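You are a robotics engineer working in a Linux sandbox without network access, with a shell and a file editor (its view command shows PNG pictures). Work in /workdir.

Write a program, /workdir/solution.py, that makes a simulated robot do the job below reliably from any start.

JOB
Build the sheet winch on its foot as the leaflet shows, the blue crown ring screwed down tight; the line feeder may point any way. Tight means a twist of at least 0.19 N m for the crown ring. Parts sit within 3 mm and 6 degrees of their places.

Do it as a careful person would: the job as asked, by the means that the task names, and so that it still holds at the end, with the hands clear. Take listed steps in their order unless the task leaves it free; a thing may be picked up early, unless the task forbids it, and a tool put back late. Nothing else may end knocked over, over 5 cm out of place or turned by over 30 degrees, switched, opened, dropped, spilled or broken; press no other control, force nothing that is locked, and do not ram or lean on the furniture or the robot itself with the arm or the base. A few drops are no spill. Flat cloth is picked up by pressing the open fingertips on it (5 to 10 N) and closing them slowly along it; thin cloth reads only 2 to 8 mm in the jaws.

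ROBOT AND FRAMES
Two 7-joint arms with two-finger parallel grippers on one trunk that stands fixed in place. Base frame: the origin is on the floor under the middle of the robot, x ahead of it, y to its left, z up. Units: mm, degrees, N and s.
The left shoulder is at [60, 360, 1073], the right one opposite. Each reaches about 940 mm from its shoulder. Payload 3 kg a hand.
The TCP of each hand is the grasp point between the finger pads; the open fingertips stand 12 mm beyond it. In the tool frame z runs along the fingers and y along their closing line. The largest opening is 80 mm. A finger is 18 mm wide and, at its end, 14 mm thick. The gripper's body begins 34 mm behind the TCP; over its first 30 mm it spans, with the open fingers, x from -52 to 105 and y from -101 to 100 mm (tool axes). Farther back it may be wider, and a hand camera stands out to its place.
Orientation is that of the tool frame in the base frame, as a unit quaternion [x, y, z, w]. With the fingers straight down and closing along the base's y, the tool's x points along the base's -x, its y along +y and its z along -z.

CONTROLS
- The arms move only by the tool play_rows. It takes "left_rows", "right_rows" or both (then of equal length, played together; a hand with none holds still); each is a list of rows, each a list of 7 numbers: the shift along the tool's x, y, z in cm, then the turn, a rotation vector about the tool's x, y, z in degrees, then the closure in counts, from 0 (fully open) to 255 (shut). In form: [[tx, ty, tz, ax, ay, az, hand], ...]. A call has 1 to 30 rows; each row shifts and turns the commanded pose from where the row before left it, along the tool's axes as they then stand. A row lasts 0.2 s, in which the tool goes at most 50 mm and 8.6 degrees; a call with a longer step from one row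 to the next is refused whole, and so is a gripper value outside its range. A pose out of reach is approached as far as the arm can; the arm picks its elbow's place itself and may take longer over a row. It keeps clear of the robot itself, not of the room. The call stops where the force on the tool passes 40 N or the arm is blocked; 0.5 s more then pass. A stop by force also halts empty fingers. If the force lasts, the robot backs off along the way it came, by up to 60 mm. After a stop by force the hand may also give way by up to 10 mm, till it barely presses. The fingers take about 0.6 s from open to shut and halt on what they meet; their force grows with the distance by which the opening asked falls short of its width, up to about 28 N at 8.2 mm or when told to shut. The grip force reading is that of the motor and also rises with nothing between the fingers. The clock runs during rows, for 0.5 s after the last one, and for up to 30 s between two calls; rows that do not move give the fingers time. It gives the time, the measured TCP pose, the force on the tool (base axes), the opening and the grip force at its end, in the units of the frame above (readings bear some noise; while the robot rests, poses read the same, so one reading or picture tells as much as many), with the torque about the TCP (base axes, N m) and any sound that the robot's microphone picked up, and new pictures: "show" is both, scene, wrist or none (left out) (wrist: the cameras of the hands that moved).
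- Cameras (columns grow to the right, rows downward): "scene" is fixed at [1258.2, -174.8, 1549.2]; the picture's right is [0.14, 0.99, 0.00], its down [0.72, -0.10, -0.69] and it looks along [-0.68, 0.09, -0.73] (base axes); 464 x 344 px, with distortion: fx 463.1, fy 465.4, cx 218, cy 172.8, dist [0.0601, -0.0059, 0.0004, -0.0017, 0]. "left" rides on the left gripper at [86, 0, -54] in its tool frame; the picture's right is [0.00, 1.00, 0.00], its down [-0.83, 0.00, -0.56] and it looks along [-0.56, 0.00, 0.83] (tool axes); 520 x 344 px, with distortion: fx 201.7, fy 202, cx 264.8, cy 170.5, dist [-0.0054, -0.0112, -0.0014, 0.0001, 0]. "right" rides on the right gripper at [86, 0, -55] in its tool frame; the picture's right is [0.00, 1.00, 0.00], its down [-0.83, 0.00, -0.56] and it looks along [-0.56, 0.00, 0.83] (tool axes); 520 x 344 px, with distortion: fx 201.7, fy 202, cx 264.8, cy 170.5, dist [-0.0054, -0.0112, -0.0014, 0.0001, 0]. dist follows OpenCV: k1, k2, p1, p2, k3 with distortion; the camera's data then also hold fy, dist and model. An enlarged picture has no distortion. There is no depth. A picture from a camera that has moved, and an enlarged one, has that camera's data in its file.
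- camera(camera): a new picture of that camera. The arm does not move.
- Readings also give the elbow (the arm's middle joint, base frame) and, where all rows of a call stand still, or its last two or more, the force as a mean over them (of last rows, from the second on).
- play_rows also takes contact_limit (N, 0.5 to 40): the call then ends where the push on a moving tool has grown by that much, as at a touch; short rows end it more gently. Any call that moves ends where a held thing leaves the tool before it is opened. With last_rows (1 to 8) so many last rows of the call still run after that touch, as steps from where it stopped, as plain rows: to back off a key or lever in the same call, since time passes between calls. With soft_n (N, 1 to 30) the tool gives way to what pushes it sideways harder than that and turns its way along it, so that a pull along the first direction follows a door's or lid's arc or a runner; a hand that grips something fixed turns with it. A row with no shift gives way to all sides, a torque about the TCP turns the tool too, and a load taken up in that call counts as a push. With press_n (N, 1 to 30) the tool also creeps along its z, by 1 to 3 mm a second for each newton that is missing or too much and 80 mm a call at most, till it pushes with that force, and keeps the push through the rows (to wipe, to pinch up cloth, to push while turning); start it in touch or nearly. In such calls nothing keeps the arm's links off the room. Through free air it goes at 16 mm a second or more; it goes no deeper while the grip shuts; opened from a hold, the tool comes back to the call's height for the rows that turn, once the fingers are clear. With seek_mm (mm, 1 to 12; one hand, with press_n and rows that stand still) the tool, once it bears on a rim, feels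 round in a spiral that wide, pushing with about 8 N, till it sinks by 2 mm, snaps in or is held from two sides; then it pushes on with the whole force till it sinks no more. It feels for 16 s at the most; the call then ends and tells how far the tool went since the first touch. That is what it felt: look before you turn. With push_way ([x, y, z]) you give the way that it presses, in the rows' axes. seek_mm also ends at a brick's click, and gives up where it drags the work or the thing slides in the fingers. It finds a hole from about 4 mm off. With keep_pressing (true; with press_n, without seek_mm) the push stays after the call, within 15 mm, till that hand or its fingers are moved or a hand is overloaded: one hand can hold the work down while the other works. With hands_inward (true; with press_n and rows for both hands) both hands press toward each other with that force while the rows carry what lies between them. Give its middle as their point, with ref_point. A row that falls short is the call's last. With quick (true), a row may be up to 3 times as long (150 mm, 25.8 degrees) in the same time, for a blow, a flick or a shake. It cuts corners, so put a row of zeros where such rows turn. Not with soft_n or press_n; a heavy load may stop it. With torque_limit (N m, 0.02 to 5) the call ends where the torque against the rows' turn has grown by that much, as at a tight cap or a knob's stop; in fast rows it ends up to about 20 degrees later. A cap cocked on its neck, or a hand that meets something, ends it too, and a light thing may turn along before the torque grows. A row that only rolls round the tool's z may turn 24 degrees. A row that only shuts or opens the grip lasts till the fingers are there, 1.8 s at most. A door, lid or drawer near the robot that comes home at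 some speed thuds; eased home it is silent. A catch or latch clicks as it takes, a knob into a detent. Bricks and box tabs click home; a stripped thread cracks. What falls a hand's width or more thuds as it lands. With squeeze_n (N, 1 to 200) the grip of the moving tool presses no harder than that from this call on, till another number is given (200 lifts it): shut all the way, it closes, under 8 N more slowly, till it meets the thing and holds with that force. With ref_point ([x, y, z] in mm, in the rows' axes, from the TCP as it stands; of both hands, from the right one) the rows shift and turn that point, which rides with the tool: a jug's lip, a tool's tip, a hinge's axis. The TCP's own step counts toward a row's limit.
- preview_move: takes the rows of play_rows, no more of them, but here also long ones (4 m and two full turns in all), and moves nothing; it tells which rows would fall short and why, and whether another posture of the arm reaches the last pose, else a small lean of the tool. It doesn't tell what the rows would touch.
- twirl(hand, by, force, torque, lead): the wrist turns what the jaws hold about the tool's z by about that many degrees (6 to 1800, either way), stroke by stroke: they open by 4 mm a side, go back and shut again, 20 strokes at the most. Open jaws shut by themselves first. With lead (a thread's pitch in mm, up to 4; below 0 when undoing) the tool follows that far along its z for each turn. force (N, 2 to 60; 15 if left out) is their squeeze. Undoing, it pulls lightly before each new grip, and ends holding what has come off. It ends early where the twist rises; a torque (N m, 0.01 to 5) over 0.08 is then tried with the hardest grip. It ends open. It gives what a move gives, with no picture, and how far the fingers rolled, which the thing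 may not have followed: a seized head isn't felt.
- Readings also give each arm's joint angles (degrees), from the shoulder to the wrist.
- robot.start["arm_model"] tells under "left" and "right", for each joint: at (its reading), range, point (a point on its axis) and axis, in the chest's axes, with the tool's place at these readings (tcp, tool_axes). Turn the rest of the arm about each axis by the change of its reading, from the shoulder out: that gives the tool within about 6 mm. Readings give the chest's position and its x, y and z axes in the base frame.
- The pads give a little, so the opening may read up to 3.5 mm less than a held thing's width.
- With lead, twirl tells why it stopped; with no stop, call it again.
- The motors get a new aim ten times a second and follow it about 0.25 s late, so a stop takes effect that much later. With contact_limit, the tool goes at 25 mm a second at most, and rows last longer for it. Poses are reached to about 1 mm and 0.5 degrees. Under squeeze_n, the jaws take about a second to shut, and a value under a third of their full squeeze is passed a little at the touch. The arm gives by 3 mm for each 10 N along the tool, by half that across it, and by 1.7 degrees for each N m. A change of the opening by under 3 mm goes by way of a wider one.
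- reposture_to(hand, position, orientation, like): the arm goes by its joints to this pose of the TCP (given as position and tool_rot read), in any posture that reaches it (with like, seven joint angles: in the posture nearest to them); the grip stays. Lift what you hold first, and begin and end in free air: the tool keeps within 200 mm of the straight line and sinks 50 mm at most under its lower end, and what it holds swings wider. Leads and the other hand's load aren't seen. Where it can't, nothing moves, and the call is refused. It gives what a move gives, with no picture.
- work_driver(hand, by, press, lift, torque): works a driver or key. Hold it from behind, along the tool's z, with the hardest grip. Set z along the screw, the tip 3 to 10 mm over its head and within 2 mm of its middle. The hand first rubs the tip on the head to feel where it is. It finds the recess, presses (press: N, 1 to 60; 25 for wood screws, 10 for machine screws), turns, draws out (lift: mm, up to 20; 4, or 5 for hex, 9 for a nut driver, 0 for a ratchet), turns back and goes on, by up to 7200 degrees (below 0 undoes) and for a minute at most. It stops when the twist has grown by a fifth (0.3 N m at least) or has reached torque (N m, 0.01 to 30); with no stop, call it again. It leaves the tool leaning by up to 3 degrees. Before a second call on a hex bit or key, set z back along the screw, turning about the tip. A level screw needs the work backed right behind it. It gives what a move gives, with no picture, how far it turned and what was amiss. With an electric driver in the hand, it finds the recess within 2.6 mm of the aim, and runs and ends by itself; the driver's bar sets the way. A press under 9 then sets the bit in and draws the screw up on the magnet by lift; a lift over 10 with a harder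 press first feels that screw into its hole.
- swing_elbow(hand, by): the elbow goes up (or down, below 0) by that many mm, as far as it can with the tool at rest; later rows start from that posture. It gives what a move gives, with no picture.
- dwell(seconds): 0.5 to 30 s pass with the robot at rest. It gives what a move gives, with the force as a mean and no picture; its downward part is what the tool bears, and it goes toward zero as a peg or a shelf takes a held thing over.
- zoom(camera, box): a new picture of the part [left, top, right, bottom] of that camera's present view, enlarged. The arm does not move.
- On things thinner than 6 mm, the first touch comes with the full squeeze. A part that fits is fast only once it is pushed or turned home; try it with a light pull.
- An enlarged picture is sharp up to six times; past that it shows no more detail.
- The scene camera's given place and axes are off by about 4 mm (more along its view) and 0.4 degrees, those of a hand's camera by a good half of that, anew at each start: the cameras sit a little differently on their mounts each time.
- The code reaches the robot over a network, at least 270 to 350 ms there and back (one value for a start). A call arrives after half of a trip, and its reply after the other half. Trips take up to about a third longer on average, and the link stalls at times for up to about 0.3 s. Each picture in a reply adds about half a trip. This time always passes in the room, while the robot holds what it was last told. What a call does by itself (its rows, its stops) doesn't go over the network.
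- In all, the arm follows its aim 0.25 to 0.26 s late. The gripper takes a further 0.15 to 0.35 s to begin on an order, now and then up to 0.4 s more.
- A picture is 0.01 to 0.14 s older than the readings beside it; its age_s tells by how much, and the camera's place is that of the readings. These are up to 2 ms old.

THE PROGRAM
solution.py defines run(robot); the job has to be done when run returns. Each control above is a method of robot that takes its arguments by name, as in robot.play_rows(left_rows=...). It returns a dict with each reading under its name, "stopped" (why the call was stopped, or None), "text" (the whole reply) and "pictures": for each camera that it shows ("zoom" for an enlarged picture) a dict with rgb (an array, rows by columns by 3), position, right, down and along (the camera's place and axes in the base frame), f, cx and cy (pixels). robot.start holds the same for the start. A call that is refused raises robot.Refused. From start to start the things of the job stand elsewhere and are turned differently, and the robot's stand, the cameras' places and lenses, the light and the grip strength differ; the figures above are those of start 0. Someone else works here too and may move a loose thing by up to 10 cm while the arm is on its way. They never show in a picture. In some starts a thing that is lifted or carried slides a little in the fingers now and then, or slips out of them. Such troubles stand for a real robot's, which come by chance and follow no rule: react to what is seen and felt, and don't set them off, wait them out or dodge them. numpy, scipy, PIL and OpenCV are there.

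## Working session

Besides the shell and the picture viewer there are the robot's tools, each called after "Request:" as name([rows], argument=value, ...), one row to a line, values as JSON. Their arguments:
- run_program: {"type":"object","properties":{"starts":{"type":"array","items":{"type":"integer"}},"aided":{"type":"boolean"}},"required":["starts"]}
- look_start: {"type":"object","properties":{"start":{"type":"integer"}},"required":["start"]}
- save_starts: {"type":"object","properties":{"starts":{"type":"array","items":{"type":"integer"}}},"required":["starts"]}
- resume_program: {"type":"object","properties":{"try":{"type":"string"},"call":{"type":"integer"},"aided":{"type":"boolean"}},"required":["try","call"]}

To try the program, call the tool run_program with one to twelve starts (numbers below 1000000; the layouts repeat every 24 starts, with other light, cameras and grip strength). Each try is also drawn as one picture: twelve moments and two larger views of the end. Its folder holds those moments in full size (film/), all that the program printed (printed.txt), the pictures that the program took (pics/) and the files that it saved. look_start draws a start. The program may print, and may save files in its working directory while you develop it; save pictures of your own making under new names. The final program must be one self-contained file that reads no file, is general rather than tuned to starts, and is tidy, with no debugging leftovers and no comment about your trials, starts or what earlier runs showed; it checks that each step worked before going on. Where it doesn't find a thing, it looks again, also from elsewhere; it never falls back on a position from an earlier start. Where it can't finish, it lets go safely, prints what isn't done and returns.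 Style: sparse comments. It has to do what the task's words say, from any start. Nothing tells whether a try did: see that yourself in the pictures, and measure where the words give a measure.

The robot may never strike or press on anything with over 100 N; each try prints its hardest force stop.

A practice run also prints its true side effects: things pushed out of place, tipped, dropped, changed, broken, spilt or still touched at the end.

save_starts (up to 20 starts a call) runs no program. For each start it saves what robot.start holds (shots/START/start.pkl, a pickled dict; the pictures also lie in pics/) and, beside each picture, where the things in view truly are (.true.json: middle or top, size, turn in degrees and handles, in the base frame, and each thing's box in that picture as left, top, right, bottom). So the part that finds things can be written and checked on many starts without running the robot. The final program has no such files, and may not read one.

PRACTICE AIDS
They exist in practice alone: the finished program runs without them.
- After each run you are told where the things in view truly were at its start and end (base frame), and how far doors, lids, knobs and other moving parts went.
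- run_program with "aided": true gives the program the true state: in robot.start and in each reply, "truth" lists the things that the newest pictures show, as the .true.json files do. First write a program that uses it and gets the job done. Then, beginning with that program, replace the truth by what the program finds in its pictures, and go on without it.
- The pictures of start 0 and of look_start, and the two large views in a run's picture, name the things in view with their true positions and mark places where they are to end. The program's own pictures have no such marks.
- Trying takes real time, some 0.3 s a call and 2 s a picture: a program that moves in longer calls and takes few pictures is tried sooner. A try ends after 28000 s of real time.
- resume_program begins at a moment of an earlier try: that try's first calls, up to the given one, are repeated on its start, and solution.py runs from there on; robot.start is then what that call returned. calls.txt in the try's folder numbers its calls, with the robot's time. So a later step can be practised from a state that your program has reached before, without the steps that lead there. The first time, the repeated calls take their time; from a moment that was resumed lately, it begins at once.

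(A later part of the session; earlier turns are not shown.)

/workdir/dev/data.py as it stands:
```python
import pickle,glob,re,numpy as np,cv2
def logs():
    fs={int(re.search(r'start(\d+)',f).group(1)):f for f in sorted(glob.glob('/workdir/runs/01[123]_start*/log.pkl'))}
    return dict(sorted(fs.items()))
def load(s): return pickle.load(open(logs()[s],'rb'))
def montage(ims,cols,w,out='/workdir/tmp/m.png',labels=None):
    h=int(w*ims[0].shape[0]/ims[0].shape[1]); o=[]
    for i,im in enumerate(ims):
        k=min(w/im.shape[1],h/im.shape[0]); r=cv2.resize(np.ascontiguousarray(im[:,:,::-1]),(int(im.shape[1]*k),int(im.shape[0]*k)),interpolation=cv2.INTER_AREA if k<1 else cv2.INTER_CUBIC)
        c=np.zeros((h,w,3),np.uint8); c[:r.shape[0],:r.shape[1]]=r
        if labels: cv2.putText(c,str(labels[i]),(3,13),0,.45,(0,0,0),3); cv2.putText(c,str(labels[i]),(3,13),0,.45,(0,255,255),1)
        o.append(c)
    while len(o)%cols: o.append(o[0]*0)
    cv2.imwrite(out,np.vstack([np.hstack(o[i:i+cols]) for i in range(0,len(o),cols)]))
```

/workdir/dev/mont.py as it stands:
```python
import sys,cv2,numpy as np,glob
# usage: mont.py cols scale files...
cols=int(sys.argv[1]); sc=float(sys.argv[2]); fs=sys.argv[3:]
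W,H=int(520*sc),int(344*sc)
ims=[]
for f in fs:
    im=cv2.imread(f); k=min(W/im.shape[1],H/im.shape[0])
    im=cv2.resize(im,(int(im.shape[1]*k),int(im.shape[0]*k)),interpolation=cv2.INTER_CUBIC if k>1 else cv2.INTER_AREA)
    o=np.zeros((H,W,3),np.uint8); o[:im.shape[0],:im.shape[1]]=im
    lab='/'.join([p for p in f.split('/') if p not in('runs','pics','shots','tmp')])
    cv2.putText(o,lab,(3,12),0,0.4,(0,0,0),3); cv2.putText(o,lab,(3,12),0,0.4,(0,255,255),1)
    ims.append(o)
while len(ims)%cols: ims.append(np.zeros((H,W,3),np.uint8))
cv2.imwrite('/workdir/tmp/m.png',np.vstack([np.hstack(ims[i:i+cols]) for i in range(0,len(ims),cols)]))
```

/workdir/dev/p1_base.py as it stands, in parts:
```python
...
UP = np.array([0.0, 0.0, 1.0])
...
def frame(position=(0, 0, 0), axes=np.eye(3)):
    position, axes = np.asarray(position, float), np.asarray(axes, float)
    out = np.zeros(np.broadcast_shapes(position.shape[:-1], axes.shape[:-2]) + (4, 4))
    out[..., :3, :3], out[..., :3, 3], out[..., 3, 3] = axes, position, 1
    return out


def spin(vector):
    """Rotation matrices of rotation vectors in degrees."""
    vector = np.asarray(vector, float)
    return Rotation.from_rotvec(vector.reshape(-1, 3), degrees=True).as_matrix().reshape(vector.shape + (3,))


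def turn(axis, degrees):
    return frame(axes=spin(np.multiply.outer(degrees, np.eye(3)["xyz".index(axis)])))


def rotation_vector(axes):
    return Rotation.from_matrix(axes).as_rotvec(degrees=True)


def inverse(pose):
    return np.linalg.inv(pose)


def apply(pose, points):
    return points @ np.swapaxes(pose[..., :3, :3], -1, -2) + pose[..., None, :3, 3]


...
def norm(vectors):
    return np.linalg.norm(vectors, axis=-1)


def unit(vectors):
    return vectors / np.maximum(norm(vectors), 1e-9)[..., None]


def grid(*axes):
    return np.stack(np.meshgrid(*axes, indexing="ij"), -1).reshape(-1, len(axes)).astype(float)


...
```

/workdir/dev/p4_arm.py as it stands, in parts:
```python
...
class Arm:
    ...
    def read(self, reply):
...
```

View /workdir/tmp/a.png

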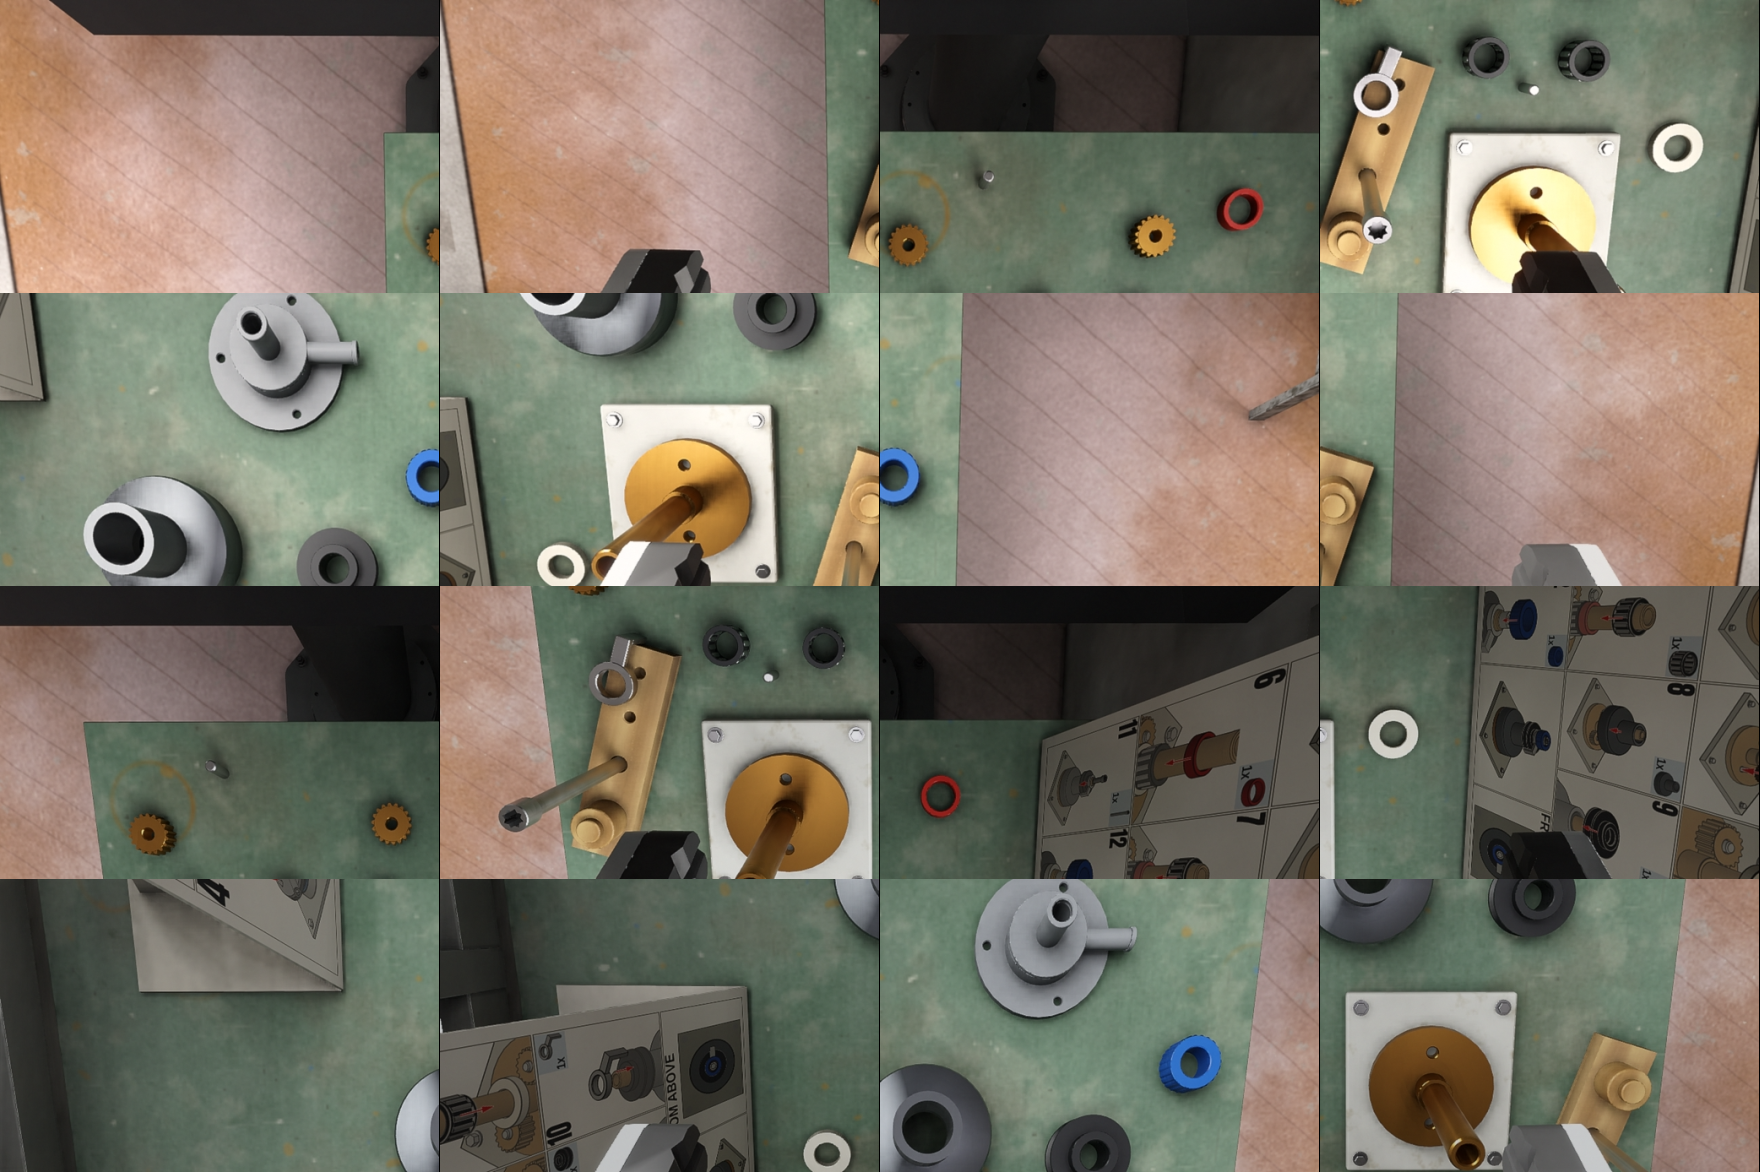

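View /workdir/tmp/m.png

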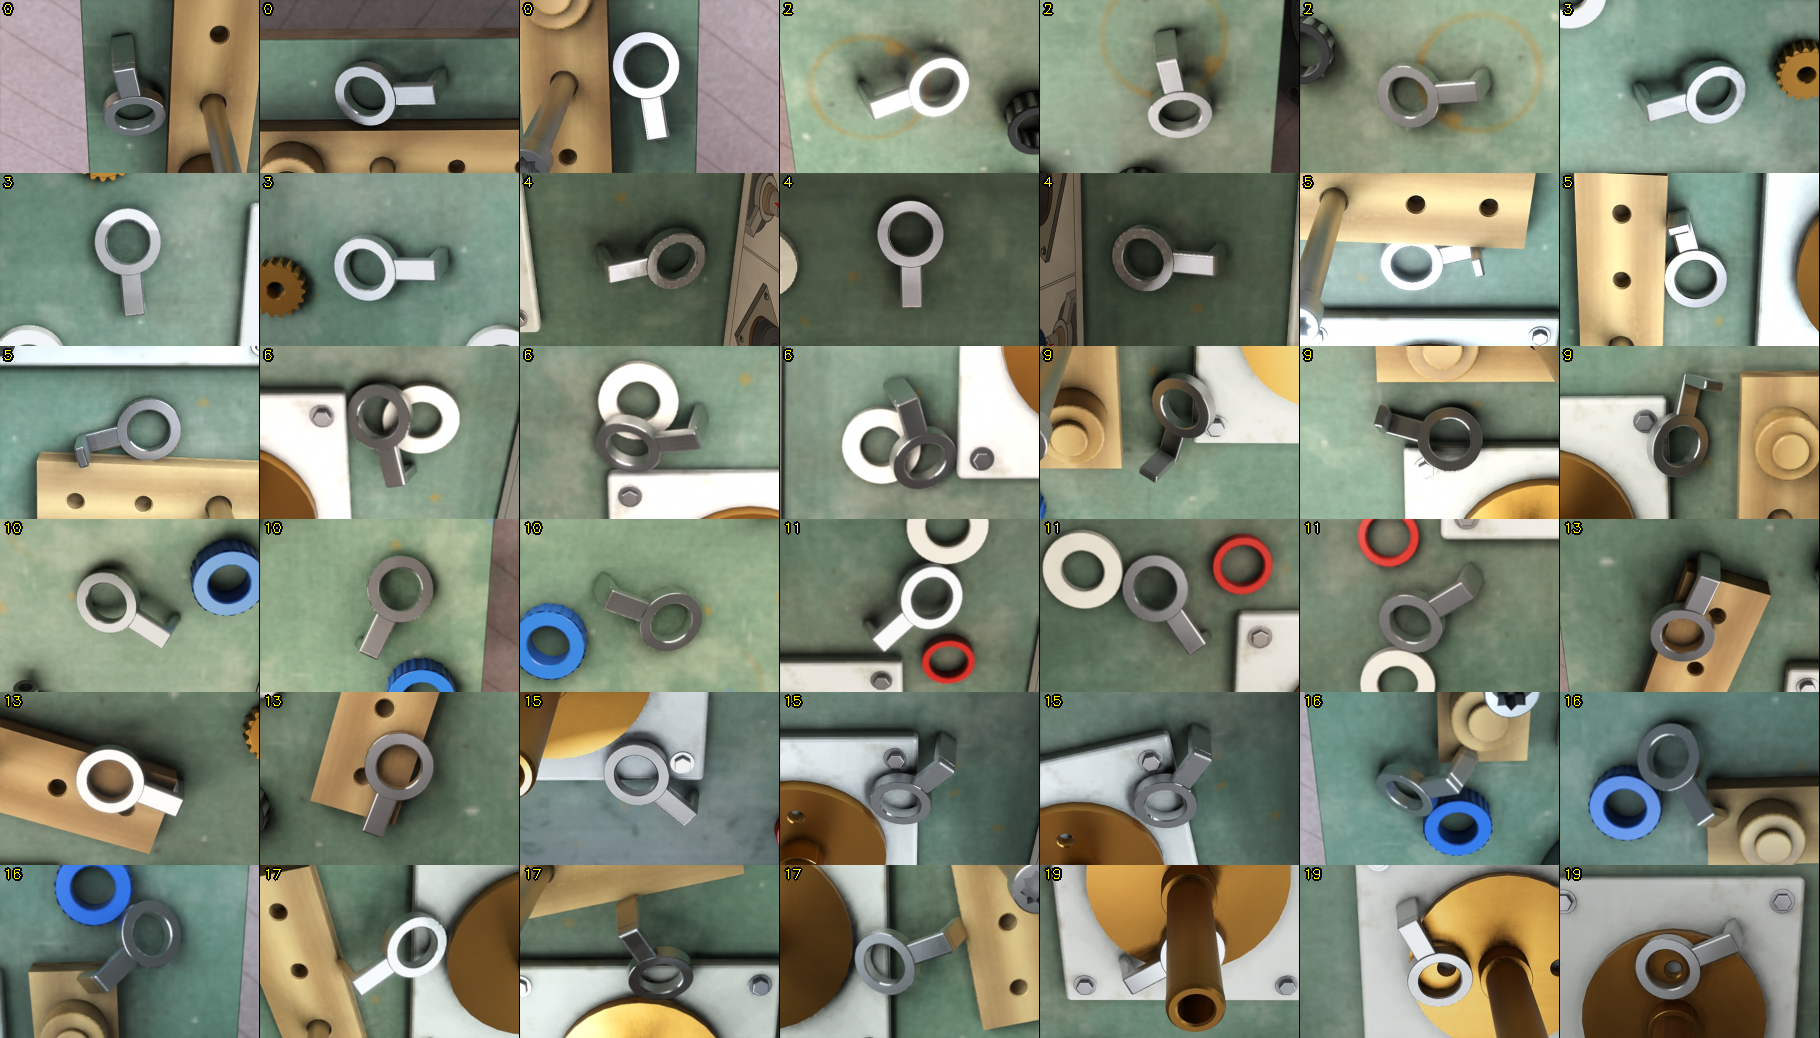

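```bash
cd /workdir; cat > dev/t6.py <<'E'
import sys; sys.path.insert(0,'/workdir/dev')
from data import *
import json
for s in logs():
    L=load(s); f=L['foot']; T={}
    for t in L['truth']+L['start']['truth']: T.setdefault((t['name'],tuple(t['centre'])),t)
    print(s,f[:2],' | '.join('%s %s y%d %s'%(t['name'][:9],np.round(np.array(t['centre'][:2])-f[:2]).astype(int).tolist(),t['yaw'],t['size'] if s==0 else '') for t in T.values() if any(k in t['name'] for k in('leaf','pump','block','shaft'))))
print({k:(v if k!='rgb' else v.shape) for k,v in L['survey'][0]['pic'].items()})
print(sorted({t['name'] for s in logs() for t in load(s)['truth']}))
E
python dev/t6.py; ls runs/004_start4/pics | grep png | tr '\n' ' '
```

```text
0 [608.  50.] drive sha [12, -160] y0 [21.0, 21.0, 140.0] | leaflet [-80, 305] y3 [420.0, 193.0, 265.0] | winch par [2, -160] y0 [220.0, 56.0, 47.0]
2 [612.  46.] drive sha [8, -156] y0  | leaflet [46, 328] y-1  | winch par [-2, -156] y0 
3 [608.  42.] drive sha [25, -170] y9  | leaflet [12, 309] y3  | winch par [15, -172] y9 
4 [608.  46.] drive sha [6, -155] y0  | leaflet [68, 321] y-2  | winch par [-4, -155] y0 
5 [752. -14.] drive sha [-180, -53] y-92  | winch par [-179, -43] y-92  | leaflet [310, 59] y-90  | pump hous [-50, -371] y-90 
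6 [608. 174.] drive sha [-37, -157] y0  | winch par [-47, -157] y0  | leaflet [-2, 265] y-4  | pump hous [377, -72] y0 
9 [612.  46.] drive sha [8, -156] y0  | leaflet [-62, 321] y-5  | winch par [-2, -156] y0 
10 [748. -10.] drive sha [-148, -4] y-95  | winch par [-147, 6] y-95  | pump hous [-46, -375] y-90 
11 [608.  46.] drive sha [17, -183] y-4  | leaflet [87, 272] y-2  | winch par [7, -182] y-4 
13 [612.  50.] drive sha [-54, -166] y-17  | leaflet [-111, 319] y-1  | winch par [-63, -163] y-17 
15 [752. -10.] drive sha [-159, 7] y-90  | winch par [-159, 17] y-90  | leaflet [271, 74] y-92  | pump hous [-50, -375] y-90 
16 [604.  98.] drive sha [3, -134] y2  | leaflet [53, 322] y-2  | winch par [-7, -134] y2  | pump hous [381, -46] y0 
17 [612.  46.] drive sha [57, -146] y12  | leaflet [-16, 321] y1  | winch par [47, -148] y12 
19 [608. 146.] drive sha [-66, -146] y0  | winch par [-76, -146] y0  | pump hous [377, -44] y0  | leaflet [-34, 336] y0 
{'position': array([ 429.4, -141.1, 1159. ]), 'right': array([ 5.0e-04,  1.0e+00, -1.4e-03]), 'down': array([ 9.873e-01, -4.000e-04,  1.586e-01]), 'along': array([ 0.1586, -0.0015, -0.9873]), 'f': 500.0, 'cx': 519.3, 'cy': 441.5, 'age_s': 0.022, 'rgb': (347, 520, 3)}
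['bearing spacer', 'crown ring', 'drive shaft', 'gear pin', 'leaflet', 'line feeder', 'pump housing', 'roller cage', 'tailing jaw', 'thrust ring', 'winch drum', 'winch gear', 'winch parts block']
000_left.png 000_right.png 000_scene.png 003_right.png 004_zoom.png 007_right.png 008_zoom.png 011_right.png 012_zoom.png 013_scene.png 014_left.png 
```

```bash
cd /workdir; python dev/mont.py 3 1.1 shots/{4,13,10,5,11,16}/pics/000_scene.png
```

```text
(no output)
```

View /workdir/tmp/m.png

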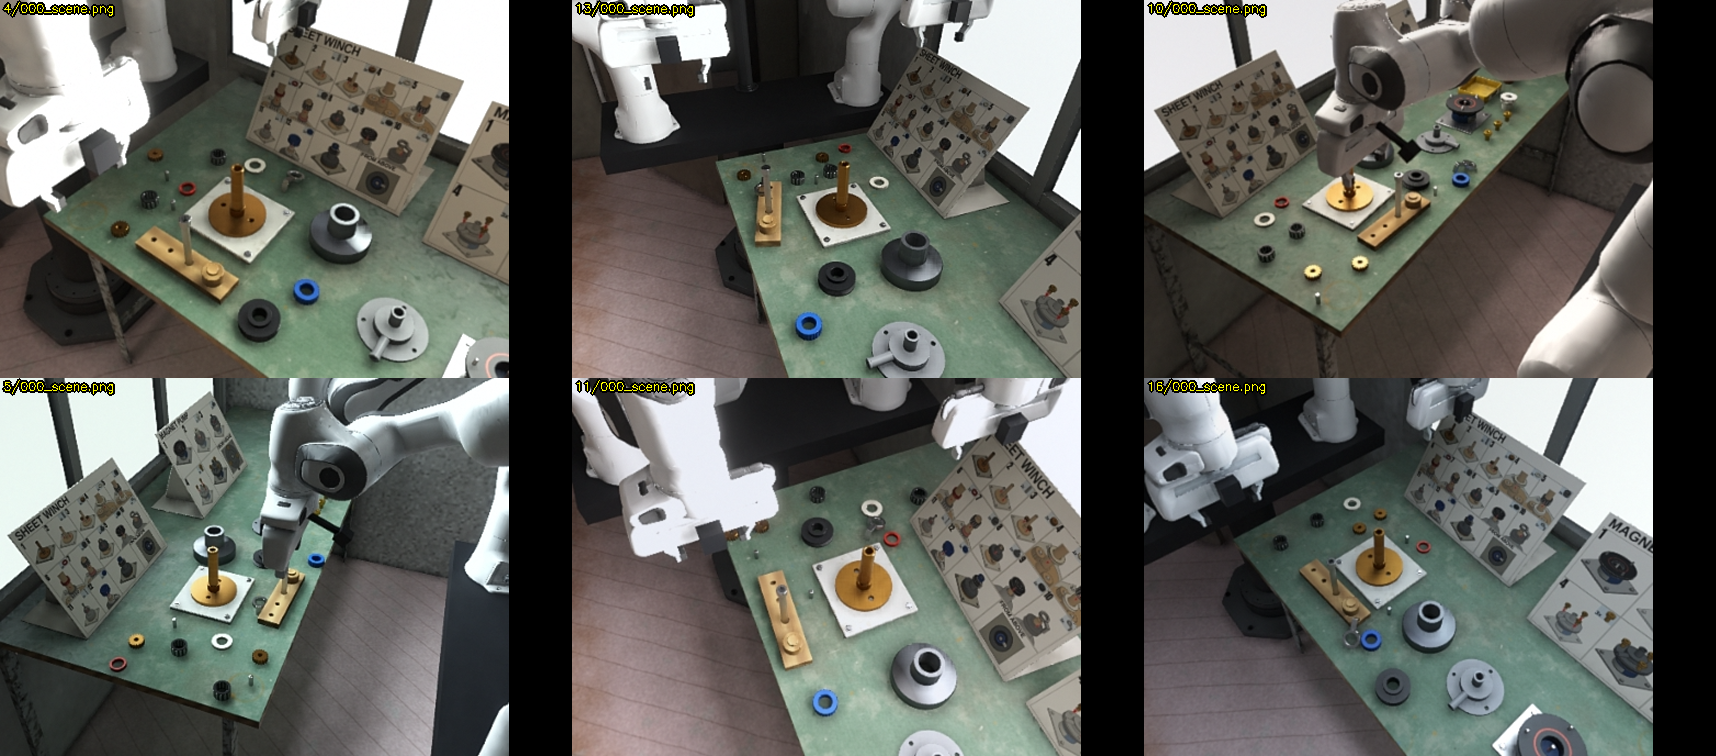

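```bash
cd /workdir; cat > dev/p2_shapes.py <<'E'


# ---------------------------------------------------------------- shapes

def beyond(*gaps):
    """Signed distance from a solid, given the gaps to its pairs of faces."""
    return np.sqrt(sum(np.maximum(gap, 0) ** 2 for gap in gaps)) + np.minimum(np.maximum.reduce(gaps), 0)


def strokes(line, weight):
    """Rows of middle, direction and weight for the pieces of a polyline."""
    return np.c_[(line[1:] + line[:-1]) / 2, unit(np.diff(line, axis=0)), np.full(len(line) - 1, weight)]


def straight(start, end, weight):
    return strokes(np.linspace(start, end, int(np.clip(norm(end - start) / 3, 3, 24))), weight)


@dataclass
class Tube:
    inner: float
    outer: float
    low: float
    high: float
    x: float = 0
    y: float = 0

    def distance(self, points):
        radius = np.hypot(points[..., 0] - self.x, points[..., 1] - self.y)
        across = np.maximum(radius - self.outer, self.inner - radius) if self.inner else radius - self.outer
        return beyond(across, np.maximum(self.low - points[..., 2], points[..., 2] - self.high))

    def edges(self, eye):
        near, far = (self.high, self.low) if eye[2] > self.low else (self.low, self.high)
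        centre, out = np.array([self.x, self.y, 0]), []
        for radius in filter(None, (self.inner, self.outer)):
            angles = np.linspace(0, 2 * np.pi, int(np.clip(2.4 * radius, 25, 65)))
            rim = centre + radius * np.c_[np.cos(angles), np.sin(angles), 0 * angles]
            out += [strokes(rim + near * UP, 1), strokes(rim + far * UP, FAINT)]
        way = (eye - centre)[:2]
        if norm(way) > self.outer:
            for angle in np.arctan2(way[1], way[0]) + np.arccos(self.outer / norm(way)) * np.array([-1, 1]):
                side = centre + self.outer * np.array([np.cos(angle), np.sin(angle), 0])
                out.append(straight(side + near * UP, side + far * UP, FAINT))
        return np.vstack(out)


class Box:
    def __init__(self, xs, ys, zs, pose=np.eye(4)):
        spans = np.array([xs, ys, zs], float)
        self.half = np.ptp(spans, axis=1) / 2
        self.pose = pose @ frame(spans.mean(1))

    def distance(self, points):
        return beyond(*np.moveaxis(np.abs((points - self.pose[:3, 3]) @ self.pose[:3, :3]) - self.half, -1, 0))

    def edges(self, eye):
        up = np.sign((eye - self.pose[:3, 3]) @ self.pose[:3, 2] + self.half[2])
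        signs = grid([-1, 1], [-1, 1], [-1, 1])
        corners = apply(self.pose, signs * self.half)
        return np.vstack([straight(corners[i], corners[j], 1 if signs[i, 2] == signs[j, 2] == up else FAINT)
                          for i in range(8) for j in range(i) if np.sum(signs[i] != signs[j]) == 1])

    def balls(self, radius):
        """Rows of centre and radius for balls that fill the box."""
        spans = [np.linspace(-h, h, int(np.ceil(1.3 * h / radius)) + 1) for h in np.maximum(self.half - radius, 0)]
        centres = apply(self.pose, grid(*spans))
        return np.c_[centres, np.full(len(centres), radius)]


@dataclass(eq=False)
class Kind:
    """A shape with z up from its foot; `bulk` holds solids that are in the way but show no sure edges."""
    name: str
    solids: list
    radius: float = 0
    height: float = 0
    bulk: list = field(default_factory=list)
    tint: tuple = None
    shade: tuple = (-9, 9)

    def distance(self, points):
        return np.minimum.reduce([solid.distance(points) for solid in self.solids + self.bulk])

    def edges(self, eye):
        return np.vstack([solid.edges(eye) for solid in self.solids])


@dataclass(eq=False)
class Thing:
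    kind: Kind
    pose: np.ndarray
    match: float = 0

    @property
    def place(self):
        return self.pose[:3, 3]

    def distance(self, points, limit):
        """Signed distance of points, cut off at `limit`."""
        local = (points - self.place) @ self.pose[:3, :3]
        near = np.maximum(np.abs(local[..., 0]), np.abs(local[..., 1])) < self.kind.radius + limit
        near &= local[..., 2] < self.kind.height + limit
        out = np.full(near.shape, float(limit))
        out[near] = np.minimum(self.kind.distance(local[near]), limit)
        return out


def hand_boxes(opening):
    """Boxes of the gripper in the tool frame, each with the radius of its corners."""
    boxes = [(Box((-19, 19), (-101, 101), (-105, -34)), 13), (Box((-52, -19), (-17, 17), (-82, -45)), 8),
             (Box((79, 103), (-12, 12), (-80, -52)), 6), (Box((30, 80), (-6, 6), (-100, -70)), 6),
             (Box((-46, 46), (-46, 46), (-200, -106)), 30)]
    for sign in (-1, 1):
        for width, thickness, span, radius in ((9, 14, (-5, 12), 3), (10, 20, (-15, -3), 5), (11, 26, (-36, -13), 7)):
            boxes.append((Box((-width, width), sign * (opening / 2 + np.array([0, thickness])), span), radius))
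    return boxes


TABLE = 725.0
FAINT = 0.3
PIN = Kind("gear pin", [Tube(0, 4.7, 0, 27)], 5, 27)
GEAR = Kind("gear", [Tube(5.8, 17.5, 0, 14)], 19, 14, [Tube(6, 19, 0, 13)])
THRUST = Kind("thrust ring", [Tube(13.5, 25, 0, 8)], 25, 8)
CAGE = Kind("roller cage", [Tube(13.5, 20, 0, 22)], 20, 22)
SPACER = Kind("bearing spacer", [Tube(13.5, 18.5, 0, 10)], 18.5, 10)
DRUM = Kind("drum", [Tube(0, 63, 0, 25), Tube(21, 28.5, 42, 80)], 63, 80, [Tube(0, 50, 20, 33), Tube(0, 38, 20, 40)])
JAW = Kind("tailing jaw", [Tube(0, 38, 0, 18), Tube(13.5, 22, 18, 27)], 38, 27)
FEEDER = Kind("line feeder", [Tube(13, 21, 0, 8), Box((20, 47), (-6, 6), (2, 8)), Box((43, 47), (-6, 6), (-23, 2))], 47, 8)
SHAFT = Kind("drive shaft", [Tube(0, 8, 0, 125), Tube(0, 10.5, 125, 140)], 10.5, 140)
CROWN = Kind("crown ring", [Tube(13.5, 23.5, 0, 18)], 24, 18)
FOOT = Kind("foot", [Box((-85, 85), (-85, 85), (0, 11.5)), Tube(0, 61, 11.5, 22), Tube(8.5, 12.7, 41, 145),
                     *[Tube(0, 5.8, 21.9, 22, x) for x in (-36.7, 36.7)]], 85, 145,
            [Tube(0, 16, 22, 41), *[Tube(0, 9, 0, 18, x, y) for x, y in grid([-70, 70], [-70, 70])]])
BLOCK = Kind("parts block", [Box((-110, 110), (-28, 28), (0, 20)), Tube(0, 20, 20, 35, 78), Tube(0, 12, 35, 47, 78)], 110, 47)
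PUMP = Kind("pump housing", [Tube(0, 60, 0, 6), Tube(0, 32, 6, 30), Tube(7, 12, 30, 56)], 85, 56)
E
cat > dev/p3_vision.py <<'E'


# ---------------------------------------------------------------- pictures

def edge_field(rgb, sigma):
    """Colour gradient at twice its angle, scaled so that any clean edge peaks near 1."""
    tone = cv2.GaussianBlur(np.log(rgb.astype(np.float32) + 20), (0, 0), sigma)
    gx, gy = (cv2.Sobel(tone, -1, dx, 1 - dx, scale=sigma / 8) for dx in (1, 0))
    xx, yy, xy = (np.einsum("ijk,ijk->ij", a, b) for a, b in ((gx, gx), (gy, gy), (gx, gy)))
    peak = cv2.dilate(xx + yy, np.ones((2 * round(1.5 * sigma) + 1,) * 2)) + 0.03 ** 2
    return np.dstack([(xx - yy) / peak, 2 * xy / peak])


def edge_pattern(ways):
    """What the edge field holds on edges that run these ways."""
    x, y = unit(ways).T
    return np.c_[y * y - x * x, -2 * x * y].astype(np.float32)


def sample(image, pixels):
    return cv2.remap(image, pixels.astype(np.float32), None, cv2.INTER_LINEAR)


def hidden(points, eye, things):
    steps = np.cumsum(np.linspace(1.2, 10, 44))
    rays = points[:, None] + steps[:, None] * unit(eye - points)[:, None]
    return np.any([thing.distance(rays, 1).min(1) < -0.15 for thing in things], axis=0)


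class Picture:
    def __init__(self, data, arm):
        self.arm, self.rgb = arm, data["rgb"]
        self.given = frame(data["position"], np.c_[data["right"], data["down"], data["along"]])
        self.focal, self.centre = data["f"], np.array([data["cx"], data["cy"]])
        self.tool = arm.pose
        self.hand = Thing(Kind("hand", [box for box, _ in hand_boxes(arm.opening)[5:]], 101, 12), arm.pose)
        self.fields = {}

    @property
    def pose(self):
        return self.given @ self.arm.mount_error

    def pixels(self, local):
        return self.centre + self.focal * local[..., :2] / np.maximum(local[..., 2:], 1)

    def project(self, points):
        return self.pixels(apply(inverse(self.pose), points))

    def covers(self, points):
        pixels = self.project(points)
        return np.all((pixels > 3) & (pixels < np.array(self.rgb.shape[1::-1]) - 4), axis=-1)

    def field(self, blur):
        level = int(np.clip(round(np.log2(max(blur, 0.1)) + 1), 0, 5))
        if level not in self.fields:
            self.fields[level] = (cv2.GaussianBlur(self.field(0), (0, 0), 2.0 ** (level - 1)) if level
                                  else edge_field(self.rgb, 1.2))
        return self.fields[level]


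class Outline:
    """The edges of a thing that a picture should show."""

    def __init__(self, picture, thing, others=()):
        self.picture = picture
        eye = picture.pose[:3, 3]
        edges = thing.kind.edges(apply(inverse(thing.pose), eye[None])[0])
        edges = edges[picture.covers(apply(thing.pose, edges[:, :3]))]
        if len(edges):
            edges = edges[~hidden(apply(thing.pose, edges[:, :3]), eye, [thing, picture.hand, *others])]
        self.points, self.weight = edges[:, :3], edges[:, 6].sum()
        ends = [picture.project(apply(thing.pose, self.points + share * edges[:, 3:6])) for share in (0, 1)]
        self.pattern = edge_pattern(ends[1] - ends[0]) * edges[:, 6:].astype(np.float32)
        self.scale = picture.focal / norm(thing.place - eye)

    def score(self, poses, blur=0, mounts=None):
        camera = self.picture.pose if mounts is None else self.picture.given @ mounts
        local = apply((inverse(camera) @ poses).astype(np.float32), self.points.astype(np.float32))
        seen = sample(self.picture.field(blur * self.scale), self.picture.pixels(local))
        return seen.reshape(len(seen), -1) @ self.pattern.ravel()


def outlines(pictures, thing, others=()):
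    return [outline for outline in (Outline(picture, thing, others) for picture in pictures) if outline.weight > 8]


def climb(score, spread, blur, rounds, count):
    """Cross-entropy search round zero for the highest score(values, blur); the blur shrinks as it goes."""
    random = np.random.default_rng(0)
    free = np.flatnonzero(spread)
    mean, cover = np.zeros(len(free)), np.diag(np.square(spread, dtype=float)[free])
    values = np.zeros((count, len(spread)))
    for width in np.geomspace(blur, 0.1, rounds):
        values[:, free] = random.multivariate_normal(mean, cover, count)
        values[0, free] = mean
        best = values[np.argsort(-score(values, width))[:count // 8]][:, free]
        cover = 0.3 * cover + 0.7 * (best - mean).T @ (best - mean) / len(best)
        mean = best.mean(0)
    values[0, free] = mean
    return values[0]


def nudge(values):
    return frame(values[..., :3], spin(values[..., 3:6]))


def refine(thing, pictures, spread, others=(), about=None, rounds=10):
    """Fits a thing's edges, shifting and turning it in the frame `about` by some `spread` (mm, degrees)."""
    about = frame(thing.place) if about is None else about
    lines = outlines(pictures, thing, others)
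    if not lines:
        return Thing(thing.kind, thing.pose)
    weight, start = sum(line.weight for line in lines), inverse(about) @ thing.pose
    spread = np.array(spread, float)

    def score(values, blur):
        poses = about @ nudge(values) @ start
        return (sum(line.score(poses, blur) for line in lines) / weight
                - 0.001 * np.sum((values / np.maximum(spread, 1e-6)) ** 2, 1))

    values = climb(score, spread, 0.6 * spread[:3].max(), rounds, 40 * np.count_nonzero(spread))
    pose = about @ nudge(values) @ start
    return Thing(thing.kind, pose, float(sum(line.score(pose[None])[0] for line in lines) / weight))


def calibrate(arm, foot, pictures):
    """Fits the camera's place on its mount and the foot's place together."""
    spread = np.array([2.5, 2.5, 2.5, 0.3, 0.3, 0.3, 3, 3, 0, 0, 0, 2])
    for share in (1, 0.3):
        lines = outlines(pictures, foot)
        weight, mount = sum(line.weight for line in lines), arm.mount_error
        before = np.r_[mount[:3, 3], rotation_vector(mount[:3, :3])]

        def score(values, blur):
            poses, mounts = foot.pose @ nudge(values[:, 6:]), nudge(before + values[:, :6])
            return (sum(line.score(poses, blur, mounts) for line in lines) / weight
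                    - 0.001 * np.sum(((before + values[:, :6]) / spread[:6]) ** 2, 1))

        values = climb(score, share * spread, 2.5 * share, 20, 300)
        arm.mount_error = nudge(before + values[:6])
        foot = Thing(foot.kind, foot.pose @ nudge(values[6:]), float(score(values[None], 0)[0]))
    return foot
E
cat > dev/vt.py <<'E'
import sys,time; sys.path.insert(0,'/workdir/dev')
from data import *
for f in ('p1_base','p2_shapes','p3_vision'): exec(compile(open('/workdir/dev/%s.py'%f).read(),f,'exec'))
np.set_printoptions(precision=2,suppress=True,linewidth=200)
class FA:
    def __init__(s,side): s.side=side; s.mount_error=np.eye(4); s.opening=80; s.pose=np.eye(4)
def pics(L,key,arms):
    out=[]
    for e in L[key]:
        a=arms[e['side']]; a.pose=e['pose']; a.opening=e['opening']; out.append(Picture(e['pic'],a))
    return out
def overlay(p,things,k=1,others=(),crop=None):
    im=cv2.resize(np.ascontiguousarray(p.rgb),None,fx=k,fy=k,interpolation=cv2.INTER_CUBIC); allp=[]
    for t in things:
        o=Outline(p,t,[x for x in others if x is not t]); uv=(p.project(apply(t.pose,o.points))+.5)*k-.5
        for (u,v),w in zip(uv,norm(o.pattern)): cv2.circle(im,(int(u*4),int(v*4)),4,(255,0,255) if w>.5 else (0,255,255),-1,cv2.LINE_AA,2)
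        allp.append(uv)
    if crop:
        uv=np.vstack(allp)
        if len(uv):
            lo=np.maximum(uv.min(0)-crop,0).astype(int); hi=(uv.max(0)+crop).astype(int); im=im[lo[1]:hi[1],lo[0]:hi[0]]
    return im
def mont(ims,cols,w,h=None,labels=None,out='/workdir/tmp/m.png'):
    montage([np.zeros((h or int(w*.66),w,3),np.uint8)]*0+[pad(i,w,h or int(w*.66)) for i in ims],cols,w,out,labels)
def pad(im,w,h):
    k=min(w/im.shape[1],h/im.shape[0]); r=cv2.resize(im,(max(1,int(im.shape[1]*k)),max(1,int(im.shape[0]*k))),interpolation=cv2.INTER_AREA if k<1 else cv2.INTER_CUBIC)
    o=np.zeros((h,w,3),np.uint8); o[:r.shape[0],:r.shape[1]]=r; return o
E
cat > dev/t7.py <<'E'
exec(open('/workdir/dev/vt.py').read())
for s in map(int,sys.argv[1:]):
    L=load(s); arms={k:FA(k) for k in('right','left')}; P=pics(L,'calib',arms); ims=[]
    for k,a in arms.items():
        ps=[p for p in P if p.arm is a]; t=time.time()
        f=calibrate(a,Thing(FOOT,frame([*L['foot'][:2],TABLE])@turn('z',90.*(s in(5,10,15)))),ps)
        print(s,k,len(ps),f.place,rotation_vector(f.pose[:3,:3])[2].round(1),round(f.match,2),a.mount_error[:3,3],rotation_vector(a.mount_error[:3,:3]),round(time.time()-t,1))
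        ims+=[overlay(p,[f],2) for p in ps]
mont(ims[:4],2,900)
E
python dev/t7.py 13 4
```

```text
13 right 4 [610.14  51.79 725.  ] 0.9 0.42 [ 0.74 -3.41  5.66] [-0.36 -0.1   0.06] 2.1
13 left 4 [609.55  49.88 725.  ] -1.5 0.43 [ 0.76 -1.23  4.98] [-0.11  0.05 -0.02] 2.3
4 right 4 [608.72  49.54 725.  ] 0.8 0.48 [0.41 0.04 0.21] [-0.31  0.08  0.03] 2.2
4 left 4 [609.76  50.12 725.  ] 1.4 0.42 [-1.73  0.56  2.18] [-0.31  0.27 -0.08] 2.2
```

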